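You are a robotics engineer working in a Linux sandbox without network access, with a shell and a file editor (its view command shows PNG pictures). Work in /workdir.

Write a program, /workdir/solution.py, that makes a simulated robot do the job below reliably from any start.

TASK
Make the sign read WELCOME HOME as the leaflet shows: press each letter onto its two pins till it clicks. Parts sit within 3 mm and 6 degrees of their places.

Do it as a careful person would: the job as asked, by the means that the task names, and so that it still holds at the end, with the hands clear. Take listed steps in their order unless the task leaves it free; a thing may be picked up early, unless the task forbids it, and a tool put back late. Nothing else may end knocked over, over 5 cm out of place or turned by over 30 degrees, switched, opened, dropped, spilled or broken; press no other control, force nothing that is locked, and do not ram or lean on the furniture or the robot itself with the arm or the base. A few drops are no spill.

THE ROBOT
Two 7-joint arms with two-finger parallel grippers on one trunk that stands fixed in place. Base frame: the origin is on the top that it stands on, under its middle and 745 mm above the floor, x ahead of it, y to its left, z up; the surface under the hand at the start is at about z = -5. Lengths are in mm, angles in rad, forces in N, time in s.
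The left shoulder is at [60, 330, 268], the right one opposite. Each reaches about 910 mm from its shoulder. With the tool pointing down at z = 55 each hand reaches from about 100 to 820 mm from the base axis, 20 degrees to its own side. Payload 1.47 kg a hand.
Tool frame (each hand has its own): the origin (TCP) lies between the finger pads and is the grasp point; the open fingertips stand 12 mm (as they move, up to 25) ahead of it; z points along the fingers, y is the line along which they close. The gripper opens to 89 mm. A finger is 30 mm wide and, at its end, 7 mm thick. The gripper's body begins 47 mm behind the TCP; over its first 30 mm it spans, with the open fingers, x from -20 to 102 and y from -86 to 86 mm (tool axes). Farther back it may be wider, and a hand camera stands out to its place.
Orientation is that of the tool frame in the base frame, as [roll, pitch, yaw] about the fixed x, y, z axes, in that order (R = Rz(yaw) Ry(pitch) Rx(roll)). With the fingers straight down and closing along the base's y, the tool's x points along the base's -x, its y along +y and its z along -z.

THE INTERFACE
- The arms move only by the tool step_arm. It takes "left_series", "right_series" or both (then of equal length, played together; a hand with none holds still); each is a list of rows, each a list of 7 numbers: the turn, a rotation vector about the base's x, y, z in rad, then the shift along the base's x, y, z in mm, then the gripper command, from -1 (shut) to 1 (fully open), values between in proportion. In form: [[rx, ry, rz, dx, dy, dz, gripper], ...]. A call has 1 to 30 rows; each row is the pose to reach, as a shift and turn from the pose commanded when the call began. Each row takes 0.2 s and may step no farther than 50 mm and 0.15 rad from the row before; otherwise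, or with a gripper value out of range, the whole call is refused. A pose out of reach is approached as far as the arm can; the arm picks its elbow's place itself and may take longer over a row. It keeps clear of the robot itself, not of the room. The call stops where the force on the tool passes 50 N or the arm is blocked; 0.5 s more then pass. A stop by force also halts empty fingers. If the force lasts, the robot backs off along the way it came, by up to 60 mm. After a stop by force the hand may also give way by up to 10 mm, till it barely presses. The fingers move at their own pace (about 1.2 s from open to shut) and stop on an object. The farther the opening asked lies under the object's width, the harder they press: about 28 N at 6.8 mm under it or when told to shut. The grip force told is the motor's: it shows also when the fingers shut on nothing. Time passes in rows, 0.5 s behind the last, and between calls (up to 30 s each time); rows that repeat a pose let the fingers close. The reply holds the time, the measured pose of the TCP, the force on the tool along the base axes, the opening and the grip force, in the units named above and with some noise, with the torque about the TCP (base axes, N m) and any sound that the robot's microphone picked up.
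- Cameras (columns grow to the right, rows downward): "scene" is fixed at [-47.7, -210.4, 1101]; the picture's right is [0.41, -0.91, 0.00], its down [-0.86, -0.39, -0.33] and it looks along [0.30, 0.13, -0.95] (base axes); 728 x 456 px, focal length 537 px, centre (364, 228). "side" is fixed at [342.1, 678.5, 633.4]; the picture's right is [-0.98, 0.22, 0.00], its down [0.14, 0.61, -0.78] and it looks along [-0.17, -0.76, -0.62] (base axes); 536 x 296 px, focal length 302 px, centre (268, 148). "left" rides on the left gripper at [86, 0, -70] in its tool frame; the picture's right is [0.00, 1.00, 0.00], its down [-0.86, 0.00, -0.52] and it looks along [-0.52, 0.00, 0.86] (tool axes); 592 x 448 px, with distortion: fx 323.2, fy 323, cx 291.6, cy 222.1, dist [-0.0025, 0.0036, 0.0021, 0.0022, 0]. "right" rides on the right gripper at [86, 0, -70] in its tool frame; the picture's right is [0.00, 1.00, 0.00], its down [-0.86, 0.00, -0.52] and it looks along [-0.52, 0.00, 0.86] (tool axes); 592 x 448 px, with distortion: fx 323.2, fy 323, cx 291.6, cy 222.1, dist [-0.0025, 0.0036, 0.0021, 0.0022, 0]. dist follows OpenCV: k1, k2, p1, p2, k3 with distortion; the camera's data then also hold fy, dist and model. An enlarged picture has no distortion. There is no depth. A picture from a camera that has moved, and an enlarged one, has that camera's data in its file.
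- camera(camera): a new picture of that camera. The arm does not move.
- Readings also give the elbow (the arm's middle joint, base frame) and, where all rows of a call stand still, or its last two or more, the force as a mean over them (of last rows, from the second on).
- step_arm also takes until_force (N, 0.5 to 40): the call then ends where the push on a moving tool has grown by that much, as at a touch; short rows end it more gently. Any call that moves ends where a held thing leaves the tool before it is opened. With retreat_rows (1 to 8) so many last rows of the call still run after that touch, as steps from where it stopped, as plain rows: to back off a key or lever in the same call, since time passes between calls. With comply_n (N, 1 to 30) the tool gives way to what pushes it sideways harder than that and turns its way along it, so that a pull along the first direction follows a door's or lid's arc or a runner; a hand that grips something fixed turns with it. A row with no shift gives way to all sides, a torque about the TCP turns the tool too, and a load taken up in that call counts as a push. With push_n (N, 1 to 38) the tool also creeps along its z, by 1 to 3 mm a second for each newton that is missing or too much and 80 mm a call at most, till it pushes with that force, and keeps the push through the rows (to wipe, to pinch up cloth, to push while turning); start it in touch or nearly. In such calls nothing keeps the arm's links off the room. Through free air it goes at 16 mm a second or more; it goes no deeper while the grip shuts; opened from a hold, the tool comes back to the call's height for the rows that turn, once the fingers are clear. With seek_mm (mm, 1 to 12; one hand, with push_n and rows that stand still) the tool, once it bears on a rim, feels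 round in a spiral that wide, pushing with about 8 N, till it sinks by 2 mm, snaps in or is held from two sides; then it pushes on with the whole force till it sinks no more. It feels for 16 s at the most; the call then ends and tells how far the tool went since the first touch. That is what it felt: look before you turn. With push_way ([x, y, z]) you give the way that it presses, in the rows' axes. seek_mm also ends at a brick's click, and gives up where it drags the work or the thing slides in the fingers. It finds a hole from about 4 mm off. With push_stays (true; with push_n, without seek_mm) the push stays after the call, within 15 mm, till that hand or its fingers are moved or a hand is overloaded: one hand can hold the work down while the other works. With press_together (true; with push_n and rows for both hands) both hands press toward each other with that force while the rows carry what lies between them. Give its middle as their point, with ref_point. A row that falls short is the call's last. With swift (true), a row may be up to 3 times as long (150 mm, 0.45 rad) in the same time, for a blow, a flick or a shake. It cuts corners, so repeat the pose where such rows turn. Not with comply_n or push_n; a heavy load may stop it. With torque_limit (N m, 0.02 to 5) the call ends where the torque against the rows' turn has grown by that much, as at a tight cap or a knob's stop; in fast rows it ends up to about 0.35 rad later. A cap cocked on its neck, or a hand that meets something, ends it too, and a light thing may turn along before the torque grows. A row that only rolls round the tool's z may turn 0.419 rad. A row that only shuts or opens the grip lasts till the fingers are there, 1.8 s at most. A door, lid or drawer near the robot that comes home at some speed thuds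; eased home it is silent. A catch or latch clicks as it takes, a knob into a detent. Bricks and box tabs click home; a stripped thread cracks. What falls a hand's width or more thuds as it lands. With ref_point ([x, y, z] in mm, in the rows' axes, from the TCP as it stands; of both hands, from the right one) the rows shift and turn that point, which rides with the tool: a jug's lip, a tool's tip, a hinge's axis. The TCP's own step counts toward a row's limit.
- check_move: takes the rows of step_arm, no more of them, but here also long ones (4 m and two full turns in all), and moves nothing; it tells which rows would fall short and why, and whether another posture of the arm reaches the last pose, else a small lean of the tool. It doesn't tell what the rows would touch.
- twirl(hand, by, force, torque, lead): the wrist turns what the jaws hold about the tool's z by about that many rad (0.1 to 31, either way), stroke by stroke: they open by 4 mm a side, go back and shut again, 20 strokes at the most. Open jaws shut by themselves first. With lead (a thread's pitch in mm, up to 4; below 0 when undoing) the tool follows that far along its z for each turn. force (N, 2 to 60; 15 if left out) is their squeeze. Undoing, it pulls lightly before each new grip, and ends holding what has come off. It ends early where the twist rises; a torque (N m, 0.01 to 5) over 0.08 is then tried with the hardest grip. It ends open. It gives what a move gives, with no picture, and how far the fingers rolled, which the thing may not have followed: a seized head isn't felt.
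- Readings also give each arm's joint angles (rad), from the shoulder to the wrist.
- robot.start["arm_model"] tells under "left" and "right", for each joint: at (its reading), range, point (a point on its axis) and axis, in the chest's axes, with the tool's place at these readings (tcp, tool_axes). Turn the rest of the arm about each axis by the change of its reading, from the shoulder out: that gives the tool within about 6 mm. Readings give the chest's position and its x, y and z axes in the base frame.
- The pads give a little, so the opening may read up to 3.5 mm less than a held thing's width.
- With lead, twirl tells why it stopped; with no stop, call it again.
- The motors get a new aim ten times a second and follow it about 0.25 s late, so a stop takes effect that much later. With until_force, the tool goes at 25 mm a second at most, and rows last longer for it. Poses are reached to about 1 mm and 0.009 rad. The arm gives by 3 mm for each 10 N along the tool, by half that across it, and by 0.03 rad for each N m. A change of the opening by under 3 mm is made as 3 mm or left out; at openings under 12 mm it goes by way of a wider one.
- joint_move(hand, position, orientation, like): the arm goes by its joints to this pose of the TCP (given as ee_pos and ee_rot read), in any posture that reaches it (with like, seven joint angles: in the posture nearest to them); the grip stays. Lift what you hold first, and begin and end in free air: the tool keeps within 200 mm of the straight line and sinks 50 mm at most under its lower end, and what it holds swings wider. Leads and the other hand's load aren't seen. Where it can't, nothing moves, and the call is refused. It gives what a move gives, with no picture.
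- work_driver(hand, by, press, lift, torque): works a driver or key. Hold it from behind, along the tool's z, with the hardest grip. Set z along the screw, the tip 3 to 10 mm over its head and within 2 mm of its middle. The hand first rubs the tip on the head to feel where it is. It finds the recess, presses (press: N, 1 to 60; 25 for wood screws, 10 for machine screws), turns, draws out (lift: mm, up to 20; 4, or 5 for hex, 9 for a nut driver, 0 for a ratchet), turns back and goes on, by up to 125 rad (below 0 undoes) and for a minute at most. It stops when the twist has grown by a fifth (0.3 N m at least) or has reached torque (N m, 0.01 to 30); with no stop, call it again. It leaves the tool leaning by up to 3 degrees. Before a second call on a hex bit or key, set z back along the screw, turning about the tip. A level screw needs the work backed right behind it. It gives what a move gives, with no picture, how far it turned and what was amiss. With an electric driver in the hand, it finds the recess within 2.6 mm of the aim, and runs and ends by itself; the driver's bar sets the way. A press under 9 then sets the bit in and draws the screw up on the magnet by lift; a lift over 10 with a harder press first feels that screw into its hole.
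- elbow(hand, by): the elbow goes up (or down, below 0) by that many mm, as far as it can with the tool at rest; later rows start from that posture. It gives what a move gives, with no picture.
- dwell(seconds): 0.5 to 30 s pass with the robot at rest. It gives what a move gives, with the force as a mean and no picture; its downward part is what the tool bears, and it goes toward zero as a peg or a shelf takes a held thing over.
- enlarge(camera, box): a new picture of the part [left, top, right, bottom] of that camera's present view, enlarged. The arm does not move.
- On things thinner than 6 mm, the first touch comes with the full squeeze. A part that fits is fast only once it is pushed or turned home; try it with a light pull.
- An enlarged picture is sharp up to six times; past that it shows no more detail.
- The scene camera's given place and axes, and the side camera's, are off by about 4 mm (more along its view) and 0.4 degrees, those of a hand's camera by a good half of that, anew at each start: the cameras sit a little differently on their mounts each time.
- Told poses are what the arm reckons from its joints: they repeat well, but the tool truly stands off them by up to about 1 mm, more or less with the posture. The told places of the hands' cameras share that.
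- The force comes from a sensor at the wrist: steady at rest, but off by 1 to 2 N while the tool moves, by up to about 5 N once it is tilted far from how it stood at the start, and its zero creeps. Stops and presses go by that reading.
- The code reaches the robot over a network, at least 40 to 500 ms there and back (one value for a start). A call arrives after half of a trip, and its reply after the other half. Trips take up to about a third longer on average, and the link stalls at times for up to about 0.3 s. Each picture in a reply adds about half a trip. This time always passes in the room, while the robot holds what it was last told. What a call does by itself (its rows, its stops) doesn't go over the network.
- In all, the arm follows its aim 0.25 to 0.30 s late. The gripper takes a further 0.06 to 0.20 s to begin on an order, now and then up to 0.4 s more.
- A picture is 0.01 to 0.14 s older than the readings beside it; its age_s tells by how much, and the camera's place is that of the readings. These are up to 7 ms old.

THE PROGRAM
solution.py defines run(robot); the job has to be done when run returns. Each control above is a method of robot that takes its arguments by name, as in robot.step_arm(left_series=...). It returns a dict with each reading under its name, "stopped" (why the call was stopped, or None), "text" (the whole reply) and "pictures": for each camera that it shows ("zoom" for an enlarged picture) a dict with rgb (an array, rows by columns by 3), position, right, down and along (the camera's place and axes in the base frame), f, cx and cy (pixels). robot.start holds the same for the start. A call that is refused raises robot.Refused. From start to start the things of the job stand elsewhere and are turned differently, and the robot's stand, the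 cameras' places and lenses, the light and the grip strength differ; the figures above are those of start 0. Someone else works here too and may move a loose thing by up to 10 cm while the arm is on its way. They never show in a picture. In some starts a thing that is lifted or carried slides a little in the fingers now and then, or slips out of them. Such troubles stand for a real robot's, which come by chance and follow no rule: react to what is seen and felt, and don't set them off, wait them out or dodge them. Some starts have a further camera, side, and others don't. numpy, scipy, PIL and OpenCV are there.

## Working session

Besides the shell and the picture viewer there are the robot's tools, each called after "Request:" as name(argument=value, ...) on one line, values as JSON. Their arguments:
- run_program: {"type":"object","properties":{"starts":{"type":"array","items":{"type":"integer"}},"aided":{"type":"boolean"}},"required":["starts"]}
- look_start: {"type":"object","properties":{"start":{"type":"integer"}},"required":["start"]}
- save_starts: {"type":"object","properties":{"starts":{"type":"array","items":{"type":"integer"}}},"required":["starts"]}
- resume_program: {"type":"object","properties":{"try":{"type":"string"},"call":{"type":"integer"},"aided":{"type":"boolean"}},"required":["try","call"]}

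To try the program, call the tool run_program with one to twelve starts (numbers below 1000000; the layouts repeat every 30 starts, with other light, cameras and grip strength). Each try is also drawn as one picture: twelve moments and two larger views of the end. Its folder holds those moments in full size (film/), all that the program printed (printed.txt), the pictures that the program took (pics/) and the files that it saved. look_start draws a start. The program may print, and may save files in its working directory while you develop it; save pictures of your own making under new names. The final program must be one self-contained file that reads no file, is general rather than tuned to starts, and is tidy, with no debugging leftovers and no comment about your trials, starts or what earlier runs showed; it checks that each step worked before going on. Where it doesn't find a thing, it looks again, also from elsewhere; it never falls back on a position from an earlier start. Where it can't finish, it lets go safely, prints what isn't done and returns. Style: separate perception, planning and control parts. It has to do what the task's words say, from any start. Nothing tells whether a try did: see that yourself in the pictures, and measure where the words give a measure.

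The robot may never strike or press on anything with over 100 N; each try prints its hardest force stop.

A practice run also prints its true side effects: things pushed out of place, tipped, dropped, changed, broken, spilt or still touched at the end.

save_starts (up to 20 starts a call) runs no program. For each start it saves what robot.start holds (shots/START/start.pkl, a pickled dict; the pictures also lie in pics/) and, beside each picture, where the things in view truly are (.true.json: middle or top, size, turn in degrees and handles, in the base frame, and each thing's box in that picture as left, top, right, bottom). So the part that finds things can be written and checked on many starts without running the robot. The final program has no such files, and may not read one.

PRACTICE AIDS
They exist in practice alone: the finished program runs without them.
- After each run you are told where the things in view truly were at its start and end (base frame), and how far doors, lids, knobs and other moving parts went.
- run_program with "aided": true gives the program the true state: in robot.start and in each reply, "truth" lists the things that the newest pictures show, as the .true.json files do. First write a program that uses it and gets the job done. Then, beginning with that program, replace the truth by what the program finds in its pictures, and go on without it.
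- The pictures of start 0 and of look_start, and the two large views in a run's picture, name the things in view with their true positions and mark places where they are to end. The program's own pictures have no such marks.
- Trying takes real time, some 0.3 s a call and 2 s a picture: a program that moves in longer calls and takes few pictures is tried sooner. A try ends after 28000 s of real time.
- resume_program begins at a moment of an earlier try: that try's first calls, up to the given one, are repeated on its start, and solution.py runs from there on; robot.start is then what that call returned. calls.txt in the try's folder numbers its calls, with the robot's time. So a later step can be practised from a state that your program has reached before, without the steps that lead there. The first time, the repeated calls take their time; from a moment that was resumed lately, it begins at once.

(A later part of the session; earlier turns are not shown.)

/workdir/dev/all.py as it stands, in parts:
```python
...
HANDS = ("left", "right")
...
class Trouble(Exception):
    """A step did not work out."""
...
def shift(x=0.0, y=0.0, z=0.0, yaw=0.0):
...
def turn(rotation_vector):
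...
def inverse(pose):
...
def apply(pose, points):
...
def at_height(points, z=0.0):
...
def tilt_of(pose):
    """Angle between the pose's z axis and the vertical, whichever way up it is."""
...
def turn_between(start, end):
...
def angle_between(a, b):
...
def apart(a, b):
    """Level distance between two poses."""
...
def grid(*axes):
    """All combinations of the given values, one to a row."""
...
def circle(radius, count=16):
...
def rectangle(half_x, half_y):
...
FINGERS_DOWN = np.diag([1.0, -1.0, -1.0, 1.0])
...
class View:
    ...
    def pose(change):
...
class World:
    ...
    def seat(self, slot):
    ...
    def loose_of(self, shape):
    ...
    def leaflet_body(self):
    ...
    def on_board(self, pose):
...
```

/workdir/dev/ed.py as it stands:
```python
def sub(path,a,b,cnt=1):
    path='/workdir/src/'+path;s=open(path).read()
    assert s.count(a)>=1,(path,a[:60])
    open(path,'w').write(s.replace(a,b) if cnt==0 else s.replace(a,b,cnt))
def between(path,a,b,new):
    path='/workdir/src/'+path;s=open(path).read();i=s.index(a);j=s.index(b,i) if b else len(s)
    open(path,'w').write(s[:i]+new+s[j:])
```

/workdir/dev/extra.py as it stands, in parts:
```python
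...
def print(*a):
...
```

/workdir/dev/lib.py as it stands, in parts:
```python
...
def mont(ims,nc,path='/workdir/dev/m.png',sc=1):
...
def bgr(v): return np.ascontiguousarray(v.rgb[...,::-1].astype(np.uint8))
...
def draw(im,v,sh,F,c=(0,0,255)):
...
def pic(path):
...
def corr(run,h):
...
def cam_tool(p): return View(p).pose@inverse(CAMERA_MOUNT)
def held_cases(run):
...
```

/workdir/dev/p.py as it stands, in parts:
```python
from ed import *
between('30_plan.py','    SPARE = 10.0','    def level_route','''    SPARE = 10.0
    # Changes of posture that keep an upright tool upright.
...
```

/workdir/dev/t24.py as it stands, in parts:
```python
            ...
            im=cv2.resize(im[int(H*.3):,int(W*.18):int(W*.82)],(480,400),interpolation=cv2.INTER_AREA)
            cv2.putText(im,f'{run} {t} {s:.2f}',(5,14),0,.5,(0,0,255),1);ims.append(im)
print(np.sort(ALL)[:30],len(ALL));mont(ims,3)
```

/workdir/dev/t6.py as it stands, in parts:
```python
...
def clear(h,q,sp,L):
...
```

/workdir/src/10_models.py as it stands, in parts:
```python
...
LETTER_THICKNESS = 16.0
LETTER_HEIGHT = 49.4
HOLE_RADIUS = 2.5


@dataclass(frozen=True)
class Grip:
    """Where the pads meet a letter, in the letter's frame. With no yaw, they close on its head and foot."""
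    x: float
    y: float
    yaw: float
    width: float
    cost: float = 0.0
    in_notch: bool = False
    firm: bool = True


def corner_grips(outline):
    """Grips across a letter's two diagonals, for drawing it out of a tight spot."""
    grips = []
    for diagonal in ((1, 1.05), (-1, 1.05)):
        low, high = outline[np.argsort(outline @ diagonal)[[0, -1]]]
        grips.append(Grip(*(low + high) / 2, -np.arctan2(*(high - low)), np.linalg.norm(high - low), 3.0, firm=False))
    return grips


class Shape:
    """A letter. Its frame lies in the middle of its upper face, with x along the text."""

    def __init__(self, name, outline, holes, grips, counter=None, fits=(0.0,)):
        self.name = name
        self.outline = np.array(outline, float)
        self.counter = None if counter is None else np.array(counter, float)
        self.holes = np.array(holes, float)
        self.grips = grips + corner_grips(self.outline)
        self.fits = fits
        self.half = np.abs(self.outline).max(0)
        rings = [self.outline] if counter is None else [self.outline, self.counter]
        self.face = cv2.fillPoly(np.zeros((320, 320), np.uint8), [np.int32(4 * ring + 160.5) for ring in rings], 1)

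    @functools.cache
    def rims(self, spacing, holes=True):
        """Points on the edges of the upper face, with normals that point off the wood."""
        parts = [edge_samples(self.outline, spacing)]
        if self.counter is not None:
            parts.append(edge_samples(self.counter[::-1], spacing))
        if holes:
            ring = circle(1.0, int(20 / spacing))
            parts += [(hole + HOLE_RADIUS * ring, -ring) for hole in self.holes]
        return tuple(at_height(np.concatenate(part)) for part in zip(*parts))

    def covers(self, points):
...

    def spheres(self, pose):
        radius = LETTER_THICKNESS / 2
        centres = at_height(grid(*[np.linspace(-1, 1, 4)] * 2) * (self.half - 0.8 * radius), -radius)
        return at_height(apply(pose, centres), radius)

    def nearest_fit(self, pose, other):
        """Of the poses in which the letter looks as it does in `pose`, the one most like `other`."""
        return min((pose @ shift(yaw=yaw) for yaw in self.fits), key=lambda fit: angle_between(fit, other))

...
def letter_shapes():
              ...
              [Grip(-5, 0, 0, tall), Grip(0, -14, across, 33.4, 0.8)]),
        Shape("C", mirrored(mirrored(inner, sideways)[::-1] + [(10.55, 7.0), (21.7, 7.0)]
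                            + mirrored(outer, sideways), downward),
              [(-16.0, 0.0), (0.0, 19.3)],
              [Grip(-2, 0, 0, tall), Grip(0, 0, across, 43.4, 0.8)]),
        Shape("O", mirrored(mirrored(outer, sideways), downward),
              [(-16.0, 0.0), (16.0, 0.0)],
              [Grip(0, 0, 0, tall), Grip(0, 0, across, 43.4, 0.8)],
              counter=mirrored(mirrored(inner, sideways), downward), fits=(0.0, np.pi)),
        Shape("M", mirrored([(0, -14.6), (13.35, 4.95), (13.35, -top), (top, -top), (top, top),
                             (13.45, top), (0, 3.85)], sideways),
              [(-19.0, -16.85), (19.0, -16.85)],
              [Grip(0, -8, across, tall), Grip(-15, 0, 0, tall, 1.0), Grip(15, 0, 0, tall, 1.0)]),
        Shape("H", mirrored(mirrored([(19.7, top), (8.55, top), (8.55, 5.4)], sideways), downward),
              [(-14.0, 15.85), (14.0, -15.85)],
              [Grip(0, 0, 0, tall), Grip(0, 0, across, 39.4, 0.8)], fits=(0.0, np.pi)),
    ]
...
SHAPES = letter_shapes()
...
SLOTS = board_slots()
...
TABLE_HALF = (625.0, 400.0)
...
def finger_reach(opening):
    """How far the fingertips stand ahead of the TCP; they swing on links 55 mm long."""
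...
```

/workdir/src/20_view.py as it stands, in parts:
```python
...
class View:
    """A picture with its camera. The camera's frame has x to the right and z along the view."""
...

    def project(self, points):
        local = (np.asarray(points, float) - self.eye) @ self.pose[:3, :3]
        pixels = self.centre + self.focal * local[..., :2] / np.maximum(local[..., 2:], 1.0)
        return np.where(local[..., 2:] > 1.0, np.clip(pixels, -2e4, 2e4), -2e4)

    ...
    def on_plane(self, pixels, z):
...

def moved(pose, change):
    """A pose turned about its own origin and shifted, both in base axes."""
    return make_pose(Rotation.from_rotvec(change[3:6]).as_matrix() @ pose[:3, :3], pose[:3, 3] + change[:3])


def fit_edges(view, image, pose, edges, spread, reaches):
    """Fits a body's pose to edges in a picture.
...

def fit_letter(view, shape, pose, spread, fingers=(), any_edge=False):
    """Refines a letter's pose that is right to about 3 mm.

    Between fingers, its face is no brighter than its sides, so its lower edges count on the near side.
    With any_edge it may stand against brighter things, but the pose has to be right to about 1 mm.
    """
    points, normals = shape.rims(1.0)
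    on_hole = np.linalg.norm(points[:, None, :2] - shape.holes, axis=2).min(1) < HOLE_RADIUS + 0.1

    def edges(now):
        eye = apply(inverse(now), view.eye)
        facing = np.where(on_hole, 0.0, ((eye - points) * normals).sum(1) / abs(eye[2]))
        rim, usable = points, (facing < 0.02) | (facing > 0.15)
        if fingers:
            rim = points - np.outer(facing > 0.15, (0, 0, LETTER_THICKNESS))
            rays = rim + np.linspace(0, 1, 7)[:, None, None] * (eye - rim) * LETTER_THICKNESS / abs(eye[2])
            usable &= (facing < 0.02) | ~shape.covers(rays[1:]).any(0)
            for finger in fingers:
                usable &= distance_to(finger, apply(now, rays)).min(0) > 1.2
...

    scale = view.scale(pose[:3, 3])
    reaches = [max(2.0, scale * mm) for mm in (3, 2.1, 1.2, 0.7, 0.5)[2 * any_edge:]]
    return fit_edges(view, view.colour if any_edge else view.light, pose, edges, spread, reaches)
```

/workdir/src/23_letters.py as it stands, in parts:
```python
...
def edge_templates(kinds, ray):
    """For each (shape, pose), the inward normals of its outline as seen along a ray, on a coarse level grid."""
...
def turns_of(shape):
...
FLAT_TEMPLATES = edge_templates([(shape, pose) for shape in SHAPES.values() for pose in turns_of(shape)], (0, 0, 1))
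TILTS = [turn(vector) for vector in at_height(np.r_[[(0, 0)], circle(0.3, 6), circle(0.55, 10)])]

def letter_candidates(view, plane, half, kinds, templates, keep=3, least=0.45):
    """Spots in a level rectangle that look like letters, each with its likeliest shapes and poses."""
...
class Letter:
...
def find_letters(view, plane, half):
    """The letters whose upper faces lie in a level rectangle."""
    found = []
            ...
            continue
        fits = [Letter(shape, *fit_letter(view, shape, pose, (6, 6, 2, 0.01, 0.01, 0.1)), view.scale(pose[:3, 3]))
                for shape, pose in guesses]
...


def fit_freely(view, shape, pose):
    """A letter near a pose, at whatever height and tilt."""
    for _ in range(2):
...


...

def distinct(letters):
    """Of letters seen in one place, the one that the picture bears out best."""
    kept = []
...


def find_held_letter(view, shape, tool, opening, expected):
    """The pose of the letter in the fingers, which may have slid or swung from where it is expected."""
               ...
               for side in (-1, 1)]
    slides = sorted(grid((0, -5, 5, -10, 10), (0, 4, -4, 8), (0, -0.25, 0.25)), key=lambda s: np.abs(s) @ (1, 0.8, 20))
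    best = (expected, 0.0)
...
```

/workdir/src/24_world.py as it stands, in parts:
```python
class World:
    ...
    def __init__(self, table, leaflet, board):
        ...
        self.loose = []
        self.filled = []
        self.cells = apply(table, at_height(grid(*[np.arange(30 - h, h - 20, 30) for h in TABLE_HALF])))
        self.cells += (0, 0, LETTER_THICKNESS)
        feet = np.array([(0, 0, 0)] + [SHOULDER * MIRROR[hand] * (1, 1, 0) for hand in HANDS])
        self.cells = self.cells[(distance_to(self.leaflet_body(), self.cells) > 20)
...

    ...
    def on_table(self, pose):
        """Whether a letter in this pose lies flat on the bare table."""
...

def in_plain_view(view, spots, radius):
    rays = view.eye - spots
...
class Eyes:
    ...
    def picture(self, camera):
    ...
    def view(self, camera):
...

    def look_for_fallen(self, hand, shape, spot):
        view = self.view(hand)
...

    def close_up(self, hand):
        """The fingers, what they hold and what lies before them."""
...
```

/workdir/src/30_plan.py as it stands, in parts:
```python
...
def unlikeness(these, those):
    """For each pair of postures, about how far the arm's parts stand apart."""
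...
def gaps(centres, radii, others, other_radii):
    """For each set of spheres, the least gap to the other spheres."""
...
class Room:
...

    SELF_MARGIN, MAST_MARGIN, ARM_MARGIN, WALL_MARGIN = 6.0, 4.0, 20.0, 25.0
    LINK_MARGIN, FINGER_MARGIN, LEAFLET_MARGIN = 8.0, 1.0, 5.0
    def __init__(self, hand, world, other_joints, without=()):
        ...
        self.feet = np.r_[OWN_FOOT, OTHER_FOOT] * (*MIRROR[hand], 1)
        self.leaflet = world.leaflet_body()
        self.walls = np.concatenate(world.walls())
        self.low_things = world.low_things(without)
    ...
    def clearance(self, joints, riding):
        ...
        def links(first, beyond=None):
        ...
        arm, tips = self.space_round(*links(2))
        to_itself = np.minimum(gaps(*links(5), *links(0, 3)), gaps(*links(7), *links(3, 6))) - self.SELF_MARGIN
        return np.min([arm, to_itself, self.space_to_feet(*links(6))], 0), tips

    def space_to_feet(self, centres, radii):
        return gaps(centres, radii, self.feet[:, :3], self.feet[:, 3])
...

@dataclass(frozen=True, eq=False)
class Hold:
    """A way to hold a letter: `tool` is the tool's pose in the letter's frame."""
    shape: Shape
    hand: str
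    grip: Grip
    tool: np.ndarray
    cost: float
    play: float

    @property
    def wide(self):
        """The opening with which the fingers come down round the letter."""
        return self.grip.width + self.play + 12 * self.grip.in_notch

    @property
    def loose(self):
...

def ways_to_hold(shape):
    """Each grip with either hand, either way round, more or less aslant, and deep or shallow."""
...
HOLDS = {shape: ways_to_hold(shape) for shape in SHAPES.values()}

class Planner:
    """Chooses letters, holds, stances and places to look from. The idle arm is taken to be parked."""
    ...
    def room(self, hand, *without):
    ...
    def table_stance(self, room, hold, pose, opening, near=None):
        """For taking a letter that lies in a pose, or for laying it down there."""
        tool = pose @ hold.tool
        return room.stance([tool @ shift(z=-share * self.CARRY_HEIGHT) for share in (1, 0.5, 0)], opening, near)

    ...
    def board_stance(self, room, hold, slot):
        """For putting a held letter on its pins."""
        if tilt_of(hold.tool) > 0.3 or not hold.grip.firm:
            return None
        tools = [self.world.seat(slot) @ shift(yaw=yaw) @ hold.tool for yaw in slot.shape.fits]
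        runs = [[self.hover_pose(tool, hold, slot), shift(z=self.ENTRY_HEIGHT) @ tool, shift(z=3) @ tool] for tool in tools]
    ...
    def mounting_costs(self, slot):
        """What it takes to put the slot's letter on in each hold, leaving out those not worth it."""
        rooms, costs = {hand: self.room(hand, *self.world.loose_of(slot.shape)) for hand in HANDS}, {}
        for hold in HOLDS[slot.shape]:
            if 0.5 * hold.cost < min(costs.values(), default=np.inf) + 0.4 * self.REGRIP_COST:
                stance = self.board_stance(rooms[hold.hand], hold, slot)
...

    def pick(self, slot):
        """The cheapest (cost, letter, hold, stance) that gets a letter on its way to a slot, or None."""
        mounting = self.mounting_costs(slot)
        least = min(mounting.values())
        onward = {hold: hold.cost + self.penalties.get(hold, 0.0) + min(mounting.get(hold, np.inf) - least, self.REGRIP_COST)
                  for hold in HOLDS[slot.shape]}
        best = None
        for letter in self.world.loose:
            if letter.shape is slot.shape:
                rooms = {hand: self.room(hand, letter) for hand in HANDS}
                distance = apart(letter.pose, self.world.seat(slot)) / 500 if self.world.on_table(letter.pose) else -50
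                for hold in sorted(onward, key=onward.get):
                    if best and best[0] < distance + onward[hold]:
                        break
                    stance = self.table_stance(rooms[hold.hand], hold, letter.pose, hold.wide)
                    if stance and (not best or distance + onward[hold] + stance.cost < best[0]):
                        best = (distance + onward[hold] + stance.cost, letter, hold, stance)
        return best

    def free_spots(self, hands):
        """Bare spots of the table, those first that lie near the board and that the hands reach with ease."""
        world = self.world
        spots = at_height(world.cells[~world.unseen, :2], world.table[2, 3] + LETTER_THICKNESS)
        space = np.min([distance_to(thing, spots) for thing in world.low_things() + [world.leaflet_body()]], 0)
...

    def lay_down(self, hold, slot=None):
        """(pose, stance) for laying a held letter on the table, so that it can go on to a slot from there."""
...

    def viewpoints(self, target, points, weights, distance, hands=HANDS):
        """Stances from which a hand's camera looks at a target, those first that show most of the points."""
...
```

```bash
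cd /workdir && cp -r src /tmp/src_017 && cd dev && cat > e1.py <<'E'
from ed import *
# ---- models
sub('10_models.py','''HOLE_RADIUS = 2.5

''','''HOLE_RADIUS = 2.5

FACE_UP, ON_EDGE, FACE_DOWN = 1, 0, -1
MIDDLE = shift(z=-LETTER_THICKNESS / 2)
FLIPS = [MIDDLE @ turn(axis) @ inverse(MIDDLE) for axis in ((np.pi, 0, 0), (0, np.pi, 0))]
FLAT = shift(z=LETTER_THICKNESS)


def lie_of(pose):
    return round(pose[2, 2])


def middle_of(pose):
    return (pose @ MIDDLE)[:3, 3]

''')
sub('10_models.py','''def corner_grips(''','''BY_THE_FACES = Grip(0, 0, 0, LETTER_THICKNESS, firm=False)


def corner_grips(''')
between('10_models.py','class Shape:','    @functools.cache\n    def rims','''class Shape:
    """A letter. Its frame lies in the middle of its face, with x along the text."""

    def __init__(self, name, outline, holes, grips, counter=None):
        self.name = name
        self.outline = np.array(outline, float)
        self.counter = None if counter is None else np.array(counter, float)
        self.holes = np.array(holes, float)
        self.grips = grips + corner_grips(self.outline)
        self.half = np.abs(self.outline).max(0)
        rings = [self.outline] if counter is None else [self.outline, self.counter]
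        self.face = cv2.fillPoly(np.zeros((320, 320), np.uint8), [np.int32(4 * ring + 160.5) for ring in rings], 1)
        self.corners = np.r_[at_height(self.outline), at_height(self.outline, -LETTER_THICKNESS)]
        self.look_alikes = [change for change in (shift(), shift(yaw=np.pi), *FLIPS)
                            if spatial.distance.cdist(self.holes @ change[:2, :2], self.holes).min(1).max() < 0.1]
        self.fits = [change for change in self.look_alikes if lie_of(change) == FACE_UP]

''')
sub('10_models.py','edges of the upper face','edges of the face')
sub('10_models.py','''    def spheres(self, pose):''','''    def edges_from(self, eye, spacing):
        """Points on all edges that show from a place, with their tangents and a direction off the wood."""
        rim, normals = self.rims(spacing)
        posts = np.concatenate([at_height(self.outline, -depth) for depth in np.arange(2, LETTER_THICKNESS - 1, 2 * spacing)])
        points = np.r_[rim, rim - (0, 0, LETTER_THICKNESS), posts]
        tangents = np.r_[np.tile(np.cross((0, 0, 1), normals), (2, 1)), np.tile((0, 0, 1), (len(posts), 1))]
        rays = (eye - points) / np.linalg.norm(eye - points, axis=1, keepdims=True)
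        trails = points + np.geomspace(0.8, 60, 22)[:, None, None] * rays
        shown = ~(self.covers(trails) & (trails[..., 2] < 0) & (trails[..., 2] > -LETTER_THICKNESS)).any(0)
        return points[shown], tangents[shown], points[shown] - MIDDLE[:3, 3]

    @functools.cached_property
    def stands(self):
        """The poses in which it stands on a side, its weight over the origin and its back toward y."""
        weight = (np.argwhere(self.face.T).mean(0) - 160) / 4
        hull, stands = spatial.ConvexHull(self.outline - weight), []
        for (a, b), (x, y, offset) in zip(hull.points[hull.simplices], hull.equations):
            if a @ (b - a) < 0 < b @ (b - a):
                upright = shift(z=-offset) @ turn((np.pi / 2, 0, 0)) @ shift(yaw=-np.pi / 2 - np.arctan2(y, x))
                stands.append(upright @ shift(*-weight, LETTER_THICKNESS / 2))
        return stands

    def spheres(self, pose):''')
sub('10_models.py','''return min((pose @ shift(yaw=yaw) for yaw in self.fits), key=''','''return min((pose @ change for change in self.look_alikes), key=''')
sub('10_models.py',', fits=(0.0, np.pi))',')',0)
# ---- planning
between('30_plan.py','@dataclass(frozen=True, eq=False)\nclass Hold:','    @property\n    def wide','''@dataclass(frozen=True, eq=False)
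class Hold:
    """A way to hold a letter: `tool` is the tool's pose in the letter's frame.

    On a spot of the table, the letter is let go in the pose `release`, and comes to lie in the pose `rest`.
    """
    shape: Shape
    hand: str
    grip: Grip
    tool: np.ndarray
    cost: float
    play: float
    release: np.ndarray
    rest: np.ndarray

''')
between('30_plan.py','def ways_to_hold','class Planner','''def leaning_tool(tips, lean, opening):
    """The tool's pose with the fingertips at a place, leaning toward its camera's side."""
    return tips @ turn((0, lean, 0)) @ shift(z=finger_reach(opening)) @ FINGERS_DOWN


def gripping_tool(grip, lie, yaw, lean, offset, depth):
    """The tool's pose on a letter that lies flat, with the fingertips so far down its sides."""
    tips = shift(grip.x, grip.y, 0, grip.yaw + yaw) @ (FLIPS[1] if lie == FACE_DOWN else shift())
    return leaning_tool(tips @ shift(offset, 0, 15 * abs(np.sin(lean)) - depth), lean, grip.width)


def level_holds(shape, lie):
    """Holds that keep a letter flat: each grip either way round, more or less aslant, deep or shallow."""
    slants = [(0.0, 0.0, 0.0)] + [(side * lean, side * offset, cost) for side in (1, -1) for lean, offset, cost
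                                  in ((0.2, -2.4, 1.5), (0.4, -4.0, 3.0), (0.5, 4.0, 4.5))]
    bites = ((13.0, 14.0, 0.0), (10.5, 14.0, 0.7), (13.0, 7.0, 1.2), (10.5, 7.0, 1.9), (7.0, 7.0, 3.0))
    rest, delay = (FLAT, 0.0) if lie == FACE_UP else (FLAT @ FLIPS[1], 6.0)
    for hand, grip, yaw, (lean, offset, slant_cost), (depth, play, bite_cost) in itertools.product(
            HANDS, shape.grips, (0, np.pi), slants, bites):
        if not lean or depth > 10 and not grip.in_notch:
            tool = gripping_tool(grip, lie, yaw, lean, offset, depth)
            yield Hold(shape, hand, grip, tool, delay + grip.cost + slant_cost + bite_cost, play, rest, rest)


def raising_holds(shape):
    """Holds so far aslant that a letter which lies face down can be stood on a side."""
    for (lean, offset, cost), grip, yaw in itertools.product(((-0.95, 8.7, 0.0), (0.55, -6.8, 1.0)), shape.grips, (0, np.pi)):
        tool = gripping_tool(grip, FACE_DOWN, yaw, lean, offset, 13.0)
        tips = at_height(rectangle(15, grip.width / 2 + 10), finger_reach(grip.width))
        stand = min(shape.stands, key=lambda stand: (stand @ tool)[2, 2])
        if grip.firm and not grip.in_notch and abs((stand @ tool)[2, 1]) < 0.25 and apply(stand @ tool, tips)[:, 2].min() > 3.5:
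            yield from (Hold(shape, hand, grip, tool, cost + grip.cost, 14.0, stand, stand) for hand in HANDS)


def tipping_holds(shape):
    """Holds by the faces of a standing letter, to lean it over till it sinks onto its back."""
    for lean, play, stand, yaw in itertools.product((0.0, 0.5, -0.5), (24.0, 11.0), shape.stands, (0, np.pi)):
        rim = apply(stand, shape.rims(1.0)[0])
        height = max(19.0, rim[np.abs(rim[:, 0]) < 11, 2].max() - 13.0) + 12 * abs(np.sin(lean))
        tool = inverse(stand) @ leaning_tool(shift(z=height, yaw=yaw), lean, LETTER_THICKNESS)
        release, rest = (shift(y=-22) @ turn((-angle, 0, 0)) @ shift(y=-LETTER_THICKNESS / 2) @ stand
                         for angle in (0.85, np.pi / 2))
        cost = 6 * abs(lean) + 2 * (play < 20)
        yield from (Hold(shape, hand, BY_THE_FACES, tool, cost, play, release, rest) for hand in HANDS)


@functools.cache
def holds_for(shape, lie):
    if lie == ON_EDGE:
        holds = tipping_holds(shape)
    else:
        holds = itertools.chain(level_holds(shape, lie), raising_holds(shape) if lie == FACE_DOWN else ())
    return sorted(holds, key=lambda hold: hold.cost)


''')
sub('30_plan.py','''        return room.stance([tool @ shift(z=-share * self.CARRY_HEIGHT) for share in (1, 0.5, 0)], opening, near)''',
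'''        poses = [tool @ shift(z=-share * self.CARRY_HEIGHT) for share in (1, 0.5, 0)]
        poses[0][2, 3] = tool[2, 3] + self.CARRY_HEIGHT
        return room.stance(poses, opening, near) if tool[2, 2] < -0.3 else None''')
sub('30_plan.py','if tilt_of(hold.tool) > 0.3 or not hold.grip.firm:','if hold.tool[2, 2] > -0.95 or not hold.grip.firm:')
sub('30_plan.py','@ shift(yaw=yaw) @ hold.tool for yaw in slot.shape.fits]','@ fit @ hold.tool for fit in slot.shape.fits]')
sub('30_plan.py','for hold in HOLDS[slot.shape]:\n            if 0.5','for hold in holds_for(slot.shape, FACE_UP):\n            if 0.5')
between('30_plan.py','    def pick(self, slot):','    def free_spots','''    def pick(self, slot):
        """The cheapest (cost, letter, hold, stance) that gets a letter on its way to a slot, or None.

        A letter that lies askew comes before all others.
        """
        world, mounting = self.world, self.mounting_costs(slot)
        least, best = min(mounting.values()), None
        for letter in world.loose_of(slot.shape):
            rooms = {hand: self.room(hand, letter) for hand in HANDS}
            distance = apart(letter.pose, world.seat(slot)) / 500 if world.lies_ready(letter.pose) else -50
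            on_pins = world.on_board(letter.pose) and tilt_of(letter.pose) < 0.1
            costs = {hold: distance + hold.cost + self.penalties.get(hold, 0.0) + 40 * on_pins * tilt_of(hold.tool)
                     + min(mounting.get(hold, np.inf) - least, self.REGRIP_COST)
                     for hold in holds_for(slot.shape, lie_of(letter.pose))}
            for hold in sorted(costs, key=costs.get):
                if best and best[0] < costs[hold]:
                    break
                stance = self.table_stance(rooms[hold.hand], hold, letter.pose, hold.wide)
                if stance and (not best or costs[hold] + stance.cost < best[0]):
                    best = (costs[hold] + stance.cost, letter, hold, stance)
        return best

''')
sub('30_plan.py','spots = at_height(world.cells[~world.unseen, :2], world.table[2, 3] + LETTER_THICKNESS)','spots = at_height(world.cells[~world.unseen, :2], world.table[2, 3])')
between('30_plan.py','    def lay_down(self, hold','    def viewpoints','''    def next_holds(self, hold, slot):
        """The best holds, with their costs, in which a letter laid down from this hold can go on to a slot."""
        lie = lie_of(hold.rest)
        costs = self.mounting_costs(slot) if lie == FACE_UP else {
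            taker: 0.5 * taker.cost for taker in holds_for(hold.shape, lie) if (hold.rest @ taker.tool)[2, 2] < -0.95 - 0.5 * lie}
        takers = sorted((taker for taker in costs if taker.play > 10), key=costs.get)[:4]
        return {taker: 3 * (costs[taker] - costs[takers[0]]) for taker in takers}

    def lay_down(self, hold, slot=None):
        """(spot, stance) for laying a held letter on the table, so that it can go on to a slot from there."""
        takers = self.next_holds(hold, slot) if slot else {}
        rooms, best = {hand: self.room(hand) for hand in HANDS}, (np.inf, None, None)
        for rank, place in enumerate(self.free_spots({hold.hand} | {taker.hand for taker in list(takers)[:1]})):
            if best[0] < 0.6 + 0.3 * rank:
                break
            for yaw in np.arange(8) * np.pi / 4:
                spot = shift(*place, yaw)
                stance = self.table_stance(rooms[hold.hand], hold, spot @ hold.release, hold.loose)
                if stance and stance.cost < best[0]:
                    nexts = {taker: self.table_stance(rooms[taker.hand], taker, spot @ hold.rest, taker.wide) for taker in takers}
                    costs = [found.cost + takers[taker] for taker, found in nexts.items() if found]
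                    best = min(best, (stance.cost + min(costs, default=30.0 * bool(takers)), spot, stance),
                               key=lambda option: option[0])
        if best[1] is None:
            raise Trouble("no bare spot to lay it on")
        return best[1:]

''')
# self margin and refused postures
sub('30_plan.py','''        to_itself = np.minimum(gaps(*links(5), *links(0, 3)), gaps(*links(7), *links(3, 6))) - self.SELF_MARGIN
        return np.min([arm, to_itself, self.space_to_feet(*links(6))], 0), tips''','''        to_itself = np.minimum(gaps(*links(5), *links(0, 3)), gaps(*links(7), *links(3, 6))) - self.SELF_MARGIN
        to_shoulder = gaps(*links(7), *links(1, 2)) - self.SHOULDER_MARGIN
        to_refused = unlikeness(joints, self.refused).min(1, initial=np.inf) - 40
        return np.min([arm, to_itself, to_shoulder, to_refused, self.space_to_feet(*links(6))], 0), tips''')
sub('30_plan.py','SELF_MARGIN, MAST_MARGIN, ARM_MARGIN, WALL_MARGIN = 6.0, 4.0, 20.0, 25.0','SELF_MARGIN, SHOULDER_MARGIN, MAST_MARGIN, ARM_MARGIN, WALL_MARGIN = 6.0, 26.0, 4.0, 20.0, 25.0')
sub('30_plan.py','''        self.leaflet = world.leaflet_body()
''','''        self.refused = np.reshape(world.refused[hand], (-1, 7))
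        self.leaflet = world.leaflet_body()
''')
E
python e1.py; grep -n "on_table\|HOLDS\|\.fits" ../src/*.py
```

```text
../src/10_models.py:62:        self.fits = [change for change in self.look_alikes if lie_of(change) == FACE_UP]
../src/23_letters.py:17:    return [shift(yaw=yaw) for yaw in np.radians(np.arange(0, 360 / len(shape.fits), 6))]
../src/24_world.py:54:    def on_table(self, pose):
../src/24_world.py:65:        raised = [fit_freely(view, known.shape, known.pose) for known in self.loose if not self.on_table(known.pose)]
../src/24_world.py:68:                           and not self.on_table(letter.pose) and not self.is_mounted(letter)])
../src/30_plan.py:416:        tools = [self.world.seat(slot) @ fit @ hold.tool for fit in slot.shape.fits]
```

```bash
cd /workdir/dev && cat > e2.py <<'E'
from ed import *
sub('30_plan.py','''            taker: 0.5 * taker.cost for taker in holds_for(hold.shape, lie) if (hold.rest @ taker.tool)[2, 2] < -0.95 - 0.5 * lie}''',
'''            taker: 0.3 * taker.cost + (hold.rest @ taker.tool)[2, 2] for taker in holds_for(hold.shape, lie)}''')
sub('20_view.py','''    def project(self, points):''','''    def grain(self, blur):
        """The direction across the edges as complex numbers of twice the angle; of size 1 where an edge is clear."""
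        down, right = np.gradient(self.colour, axis=(0, 1))
        grain = ndimage.gaussian_filter(((right + 1j * down) ** 2).sum(2), 0.7)
        return ndimage.gaussian_filter(grain / (np.abs(grain) + 6.0) * (self.hidden == 0), blur)

    def project(self, points):''')
sub('20_view.py','''def moved(pose, change):''','''def edge_matches(view, grain, points, tangents):
    """For each set of points on a body's edges, how well the picture's edges run along them."""
    pixels = view.project(points)
    along = (view.project(points + 0.1 * tangents) - pixels) @ (1, 1j)
    columns, rows = np.moveaxis(np.clip(pixels + 0.5, 0, view.size - 1).astype(int), -1, 0)
    return -(grain[rows, columns] * np.exp(-2j * np.angle(along))).real.mean(-1)


def moved(pose, change):''')
between('20_view.py','''        facing = np.where(on_hole''','''            usable &= (facing < 0.02) | ~''','''        near, far = sorted((0.0, -LETTER_THICKNESS), key=lambda z: abs(eye[2] - z))
        height = abs(eye[2] - near) + 0.1
        facing = np.where(on_hole, 0.0, ((eye - points) * normals).sum(1) / height)
        rim, usable = points + (0, 0, near), (facing < 0.02) | (facing > 0.15)
        if fingers:
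            rim[facing > 0.15, 2] = far
            rays = rim + np.linspace(0, 1, 7)[:, None, None] * (eye - rim) * LETTER_THICKNESS / height
''')
sub('23_letters.py','''TILTS = [turn(vector) for vector in at_height(np.r_[[(0, 0)], circle(0.3, 6), circle(0.55, 10)])]''',
'''TILTS = [turn(vector) for vector in at_height(np.r_[[(0, 0)], circle(0.3, 6), circle(0.55, 10), circle(0.8, 12)])]
LYING_FLAT = (6, 6, 2, 0.01, 0.01, 0.1)''')
sub('23_letters.py','(6, 6, 2, 0.01, 0.01, 0.1)), view','LYING_FLAT), view')
between('23_letters.py','def fit_freely','def distinct','''def with_likelier_side(view, letter):
    """A letter that lies flat, turned over if its holes show that it lies face down."""
    poses = [letter.pose @ flip for flip in FLIPS]
    back = max((fit_letter(view, letter.shape, pose, LYING_FLAT) for pose in poses), key=lambda fit: fit[1])
    return Letter(letter.shape, *back, letter.detail) if back[1] > letter.support + 0.025 and not letter.shape.reversible else letter


def fit_freely(view, shape, pose):
    """A letter near a pose, at whatever height and tilt."""
    scale = view.scale(pose[:3, 3])
    for _ in range(2):
        if lie_of(pose) == ON_EDGE:
            pose, support = fit_edges(view, view.colour, pose, lambda now: shape.edges_from(apply(inverse(now), view.eye), 1.0),
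                                      (3, 3, 1, 0.02, 0.02, 0.08), [max(2.0, scale * mm) for mm in (2, 1.2, 0.7)])
        else:
            pose, support = fit_letter(view, shape, pose, (12, 12, 12, 0.15, 0.15, 0.15))
    return Letter(shape, pose, support, scale)


def pale_spots(view, level, known):
    """Where pale things of a letter's size show on a level, other than the bodies with the known corners."""
    light = np.log(cv2.GaussianBlur(view.rgb, (0, 0), 1.0) + 10)
    pale = 2 * light.min(2) - light.max(2)
    scale = np.clip(view.scale(view.on_plane(view.size / 2, level)), 0.5, 3.0)
    stroke, sliver = (np.ones((max(2, round(mm * scale)),) * 2, np.uint8) for mm in (45, 5))
    mask = np.uint8(cv2.morphologyEx(pale, cv2.MORPH_TOPHAT, stroke) > 0.45) * (1 - view.hidden)
    for corners in known:
        if view.holds(view.project(corners)).any():
            cv2.fillConvexPoly(mask, cv2.convexHull(view.project(corners).astype(np.int32)), 0)
    density = cv2.GaussianBlur(np.float32(cv2.morphologyEx(mask, cv2.MORPH_OPEN, sliver)), (0, 0), 12 * scale)
    spots = []
    while density.max() > 0.15 and len(spots) < 20:
        peak = cv2.minMaxLoc(density)[3]
        spots.append(view.on_plane(peak, level))
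        cv2.circle(density, peak, int(40 * scale), 0, -1)
    return spots


def find_leaning_letters(view, shape, spot):
    """The letters of one shape that lie or lean near a spot, with either face up."""
    sides = [shift()] if shape.reversible else [shift(), turn((np.pi, 0, 0))]
    kinds = [(shape, tilt @ pose @ side) for tilt in TILTS for pose in turns_of(shape) for side in sides]
    candidates = letter_candidates(view, shift(*spot), (26, 26), *edge_templates(kinds, spot - view.eye), 6, 0.5)
    return [fit_freely(view, shape, pose @ shift(z=LETTER_THICKNESS * (pose[2, 2] < 0)))
            for guesses in candidates[:2] for _, pose in guesses]


def find_standing_letters(view, shape, spot, level):
    """The likeliest poses of a letter that stands on a side, on a level, with its top in line with a spot."""
    grain, guesses = view.grain(0.8 * view.scale(spot)), []
    slides = at_height(grid(*[np.arange(-20, 21, 2.0)] * 2))
    for stand, yaw in itertools.product(shape.stands, np.radians(np.arange(0, 180 if shape.reversible else 360, 7.5))):
        top = view.on_plane(view.project(spot), level + 0.8 * apply(stand, shape.corners)[:, 2].max())
        pose = shift(*top[:2], level, yaw) @ stand
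        points, tangents, _ = shape.edges_from(apply(inverse(pose), view.eye), 3.0)
        scores = edge_matches(view, grain, apply(pose, points) + slides[:, None], tangents @ pose[:3, :3].T)
        guesses.append((scores.max() * len(points) ** 0.3, shift(*slides[scores.argmax()]) @ pose))
    guesses.sort(key=lambda guess: -guess[0])
    return [fit_freely(view, shape, pose) for _, pose in guesses[:6]]


''')
between('23_letters.py','''    slides = sorted(grid((0, -5''',None,'''    grain, guesses = view.grain(0.4 * view.scale(expected[:3, 3])), []
    slides = grid(np.arange(-13, 13.1, 0.8), (-0.8, 0, 0.8), np.arange(-5, 11, 0.8)) @ tool[:3, :3].T
    for swing in np.arange(-0.42, 0.43, 0.06):
        pose = moved(expected, np.r_[0, 0, 0, swing * tool[:3, 1]])
        points, tangents, _ = shape.edges_from(apply(inverse(pose), view.eye), 3.0)
        scores = edge_matches(view, grain, apply(pose, points) + slides[:, None], tangents @ pose[:3, :3].T)
        guesses.append((scores.max(), shift(*slides[scores.argmax()]) @ pose))
    pose = max(guesses, key=lambda guess: guess[0])[1]
    for _ in range(2):
        pose, support = fit_letter(view, shape, pose, (4, 4, 4, 0.07, 0.07, 0.05), fingers)
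    return pose, support


''')
sub('10_models.py','''if lie_of(change) == FACE_UP]
''','''if lie_of(change) == FACE_UP]
        self.reversible = len(self.fits) < len(self.look_alikes)
''')
sub('20_view.py','''def fit_letter(view, shape, pose, spread, fingers=(), any_edge=False):
    """Refines a letter's pose that is right to about 3 mm.

    Between fingers, its face is no brighter than its sides, so its lower edges count on the near side.
    With any_edge it may stand against brighter things, but the pose has to be right to about 1 mm.
''','''def fit_letter(view, shape, pose, spread, fingers=()):
    """Refines a letter's pose that is right to about 3 mm; between fingers, to about 1 mm.

    There its face is no brighter than its sides or what lies behind it, so any change of colour counts
    as an edge, and on the near side the lower edges are taken.
''')
sub('20_view.py','[2 * any_edge:]','[2 * bool(fingers):]')
sub('20_view.py','if any_edge else','if fingers else')
# world
sub('24_world.py','''        self.filled = []
''','''        self.filled = []
        self.tumbled = []
        self.refused = {hand: [] for hand in HANDS}
''')
between('24_world.py','    def on_table(','def in_plain_view','''    def lies_ready(self, pose):
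        """Whether a letter in this pose lies face up on the bare table."""
        height = pose[2, 3] - self.table[2, 3]
        return pose[2, 2] > 0.995 and height < LETTER_THICKNESS + 8 and not self.on_board(pose)

    def lacks(self, shape):
        """Whether fewer letters of a shape are known to lie ready than the sign still needs."""
        needed = sum(slot.shape is shape and slot not in self.filled for slot in SLOTS)
        return sum(self.lies_ready(letter.pose) for letter in self.loose_of(shape)) < needed

    def doubt(self, spot, radius):
        self.unseen |= np.linalg.norm((self.cells - spot)[:, :2], axis=1) < radius

    def take_in(self, view):
        """Brings the loose letters, and what is still unseen, up to date with a picture.

        Returns the letters that it shows, each with its pose as seen from here.
        """
        seen = [with_likelier_side(view, letter) if letter.shape in self.tumbled else letter
                for letter in find_letters(view, self.table @ FLAT, TABLE_HALF) if not self.on_board(letter.pose)]
        seen = distinct(seen + self.find_askew(view, seen))
        for letter, known in itertools.product(seen, self.loose):
            pose = letter.shape.nearest_fit(letter.pose, known.pose)
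            if known.shape is letter.shape and apart(known.pose, pose) < 30 and angle_between(known.pose, pose) < 1.0:
                letter.pose = pose
        sightings = {next((known for known in self.loose_of(letter.shape) if known.detail > 1.3 * letter.detail
                           and apart(known.pose, letter.pose) < 6 / letter.detail), letter): letter.pose for letter in seen}
        self.loose = [*sightings] + [known for known in self.loose
                                     if all(apart(known.pose, letter.pose) > 30 for letter in seen)
                                     and not in_plain_view(view, known.pose[None, :3, 3], 38)[0]]
        self.unseen &= ~in_plain_view(view, self.cells, 30)
        return sightings

    def find_askew(self, view, flat):
        """The letters in a picture that have tumbled, and lie on the board, lean, stand or lie face down."""
        shapes = [shape for shape in self.tumbled if self.lacks(shape)]
        found = [fit_freely(view, known.shape, known.pose) for known in self.loose if not self.lies_ready(known.pose)]
        plain = [apply(letter.pose, letter.shape.corners) for letter in flat + found if letter.support > 0.93]
        plain += [apply(self.seat(slot), slot.shape.corners) for slot in self.filled]
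        for spot in pale_spots(view, self.table[2, 3] + 2 * LETTER_THICKNESS, plain) if shapes else ():
            level = (self.board if self.on_board(shift(*spot)) else self.table)[2, 3]
            if view.scale(spot) > 0.9 and (np.abs(apply(inverse(self.table), spot)[:2]) < TABLE_HALF).all():
                for shape in shapes:
                    found += find_leaning_letters(view, shape, spot) + find_standing_letters(view, shape, spot, level)
        if found: print('  askew', *[f'{l.shape.name} {middle_of(l.pose).round()} z{l.pose[2, 2]:.2f} s{l.support:.2f}' for l in distinct(found) if l.support > .6])  #DBG
        return [letter for letter in found if letter.support > 0.72 and letter.detail > 0.9 and not self.is_mounted(letter)]

    def is_mounted(self, letter):
        return any(np.linalg.norm(middle_of(letter.pose) - middle_of(self.seat(slot))) < 11 for slot in self.filled)


''')
between('24_world.py','    def look_for_fallen','    def close_up','')
E
python e2.py; cat > t17.py <<'E'
from lib import *
for run in sys.argv[1:]:
    out=[];D=[];t0=time.time()
    for t,n,f,l,l1,st in held_cases(run):
        p=pic(f);v=View(p,correction=corr(run,l[1]));T=cam_tool(p);sh=SHAPES[l[0]];w=sh.grips[l[2]].width+.6
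        P,s=find_held_letter(v,sh,T,w,T@inverse(l[3]))
        if l1: D.append(np.r_[(inverse(T)@P-inverse(l1[3]))[:3,3],np.degrees(turn_between(inverse(l1[3]),inverse(T)@P))])
        if s<.85 or l1 and abs(D[-1]).max()>.6: out.append(f'{l[0]}@{t:.0f}:{s:.2f}/{abs(D[-1]).max():.1f}')
    print(run,len(D),f'{(time.time()-t0)/len(D):.1f}s',' '.join(out));print(np.median(np.abs(D),0))
E
(python t17.py 017_start{3,24} > a.txt & python t17.py 017_start{7,13}; wait; cat a.txt)
```

```text
017_start7 15 0.9s W@60:0.97/1.1 E@112:0.97/1.0 E@176:0.89/0.7 L@220:0.99/0.6 C@268:0.99/1.4 O@311:0.99/1.2 M@356:1.00/0.6 E@396:0.98/0.7 E@432:0.99/1.1 H@478:0.91/1.0 H@509:1.00/0.8 O@558:0.99/0.7 M@606:1.00/1.4 E@650:0.76/25.0 E@680:0.95/0.7
[0.77 0.46 0.31 0.03 0.12 0.07]
017_start13 14 1.0s W@35:0.96/0.7 E@95:0.71/17.2 E@137:1.00/0.9 L@188:1.00/0.9 C@266:0.99/1.0 O@329:0.99/0.9 M@377:0.99/0.8 E@433:0.98/1.3 E@464:0.89/0.8 H@517:1.00/1.1 O@595:0.98/0.8 M@682:0.96/0.8 E@728:0.98/0.9 E@767:0.91/0.8
[0.83 0.59 0.41 0.05 0.07 0.05]
017_start3 21 0.8s W@79:0.94/1.2 E@189:0.91/0.9 L@289:0.98/1.1 C@334:0.95/1.4 O@372:0.90/1.1 M@416:0.98/1.6 M@420:0.99/1.0 E@471:0.96/0.6 H@553:0.98/0.8 O@611:0.98/1.2 M@663:0.98/0.8 M@695:0.90/1.2 E@740:0.98/0.8 E@746:0.74/1.3 E@751:0.99/1.1 E@757:0.75/0.7 E@762:0.98/1.0 E@769:0.67/4.7 E@777:0.97/1.1 E@800:1.00/1.0
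[1.06 0.6  0.27 0.09 0.12 0.1 ]
017_start24 24 0.8s W@61:1.00/0.9 E@102:0.93/0.7 L@170:0.90/0.8 C@231:0.97/0.9 O@278:0.98/1.9 O@282:0.98/1.9 O@285:0.98/1.9 O@294:1.00/0.6 O@322:1.00/1.3 O@325:1.00/1.3 O@329:1.00/1.2 O@338:0.99/1.1 O@364:0.97/1.1 O@368:0.97/1.1 O@373:0.99/0.6 M@404:0.99/0.9 E@463:0.91/1.0 E@500:0.95/1.0 H@550:1.00/1.1 O@598:0.93/0.6 M@676:0.99/1.1 E@723:0.97/0.8 E@754:0.93/1.0 O@819:0.93/0.8
[0.42 0.55 0.82 0.05 0.13 0.05]
```

```bash
cd /workdir/dev && sed -i "s/^def cam_tool.*/def cam_tool(p,run=None,h=None):\n    if run is None: return View(p).pose@inverse(CAMERA_MOUNT)\n    if (run,h,0) not in _corr:\n        d=pickle.load(open(f'\/workdir\/runs\/{run}\/start.pkl','rb'));_corr[run,h,0]=inverse(View(d['pictures'][h]).pose)@toolp(d,h)\n    return View(p).pose@_corr[run,h,0]/" lib.py && sed -i 's/cam_tool(p)/cam_tool(p,run,l[1])/' t17.py t24.py && python t24.py .8 017_start{7,13}
```

```text
[0.79 0.86 0.87 0.89 0.89 0.91 0.92 0.93 0.94 0.96 0.96 0.97 0.97 0.97 0.98 0.98 0.98 0.98 0.98 0.99 0.99 0.99 0.99 0.99 0.99 0.99 0.99 0.99 0.99 0.99] 51
```

View /workdir/dev/m.png

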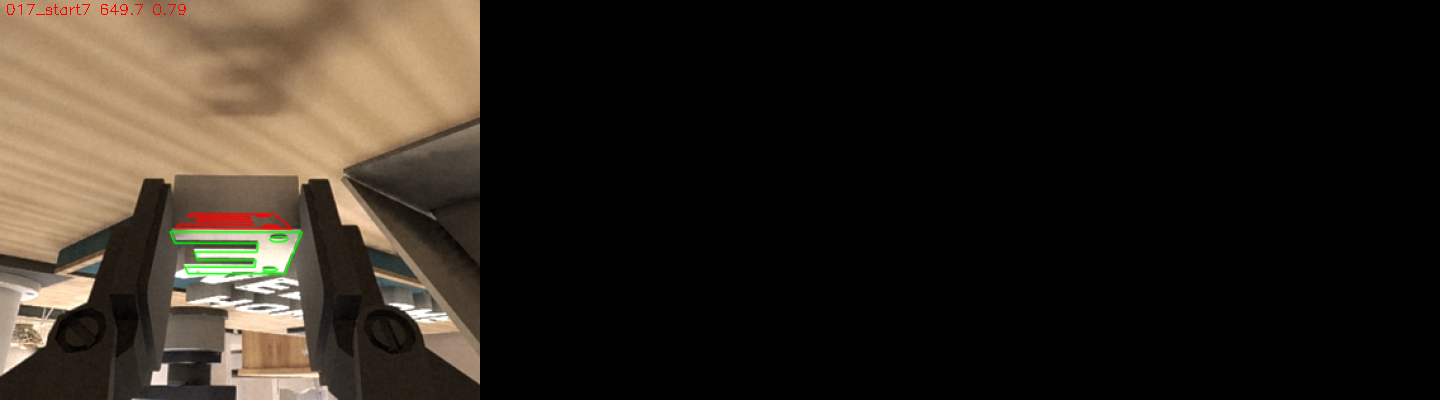

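```bash
cd /workdir/dev && cat > e3.py <<'E'
from ed import *
between('23_letters.py','''        guesses.append((scores.max(), shift(*slides''',None,'''        guesses.append((scores.max() * (1 - 0.4 * abs(swing)), shift(*slides[scores.argmax()]) @ pose))
    guesses.sort(key=lambda guess: -guess[0])
    fits = []
    for pose in [expected] + [pose for _, pose in guesses[:3]]:
        for _ in range(2):
            pose, support = fit_letter(view, shape, pose, (4, 4, 4, 0.07, 0.07, 0.05), fingers)
        fits.append((pose, support))
    return max(fits, key=lambda fit: fit[1] - 0.2 * angle_between(fit[0], expected))


''')
sub('../dev/t17.py','>.6:','>.9:')
E
python e3.py; export OMP_NUM_THREADS=1; (python t17.py 017_start{3,24,1,11,17} > a.txt & python t17.py 017_start{7,13,6,21,28}; wait; cat a.txt)
```

```text
017_start7 15 1.0s E@650:0.84/0.3
[0.15 0.18 0.29 0.03 0.1  0.03]
017_start13 14 1.1s 
[0.19 0.19 0.11 0.08 0.04 0.05]
017_start6 19 0.8s L@130:1.00/2.0 O@225:0.94/1.4 O@437:0.89/2.0 O@468:0.89/1.0 E@552:0.94/2.1
[0.27 0.04 0.42 0.13 0.18 0.06]
017_start21 12 1.2s 
[0.18 0.16 0.17 0.04 0.06 0.06]
017_start28 14 1.1s 
[0.19 0.12 0.18 0.06 0.02 0.03]
017_start3 21 0.9s E@746:0.75/0.6 E@757:0.74/1.0 E@769:0.74/1.3
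[0.13 0.21 0.34 0.06 0.04 0.05]
017_start24 24 0.9s O@278:0.98/1.2 O@282:0.98/1.2 O@285:0.98/1.2 O@322:1.00/0.9 O@325:1.00/0.9
[0.47 0.08 0.23 0.07 0.05 0.06]
017_start1 13 1.1s E@857:0.78/18.4 E@874:0.78/14.0
[0.5  0.29 0.16 0.13 0.06 0.03]
017_start11 11 1.2s L@152:0.82/0.4
[0.35 0.07 0.23 0.04 0.08 0.04]
017_start17 15 1.1s 
[0.08 0.19 0.16 0.05 0.05 0.05]
```

```bash
cd /workdir/dev && cat > t26.py <<'E'
from lib import *
# held fits at given times: red new, green logged, blue expected
ims=[]
for a in sys.argv[1:]:
    run,ts=a.split(':')
    for t,n,f,l,l1,st in held_cases(run):
      if any(abs(t-float(x))<1 for x in ts.split(',')):
        p=pic(f);v=View(p,correction=corr(run,l[1]));T=cam_tool(p,run,l[1]);sh=SHAPES[l[0]];w=sh.grips[l[2]].width+.6
        P,s=find_held_letter(v,sh,T,w,T@inverse(l[3]))
        im=bgr(v);draw(im,v,sh,P)
        if l1: draw(im,v,sh,T@inverse(l1[3]),(0,255,0))
        draw(im,v,sh,T@inverse(l[3]),(255,0,0));H,W=im.shape[:2]
        im=cv2.resize(im[int(H*.45):int(H*.92),int(W*.28):int(W*.72)],(480,400),interpolation=cv2.INTER_AREA)
        cv2.putText(im,f'{run} {t} {s:.2f}',(5,14),0,.5,(0,0,255),1);ims.append(im)
mont(ims,3)
E
python t26.py 017_start1:857,874 017_start6:130,437,552 017_start11:152
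```

```text
(no output)
```

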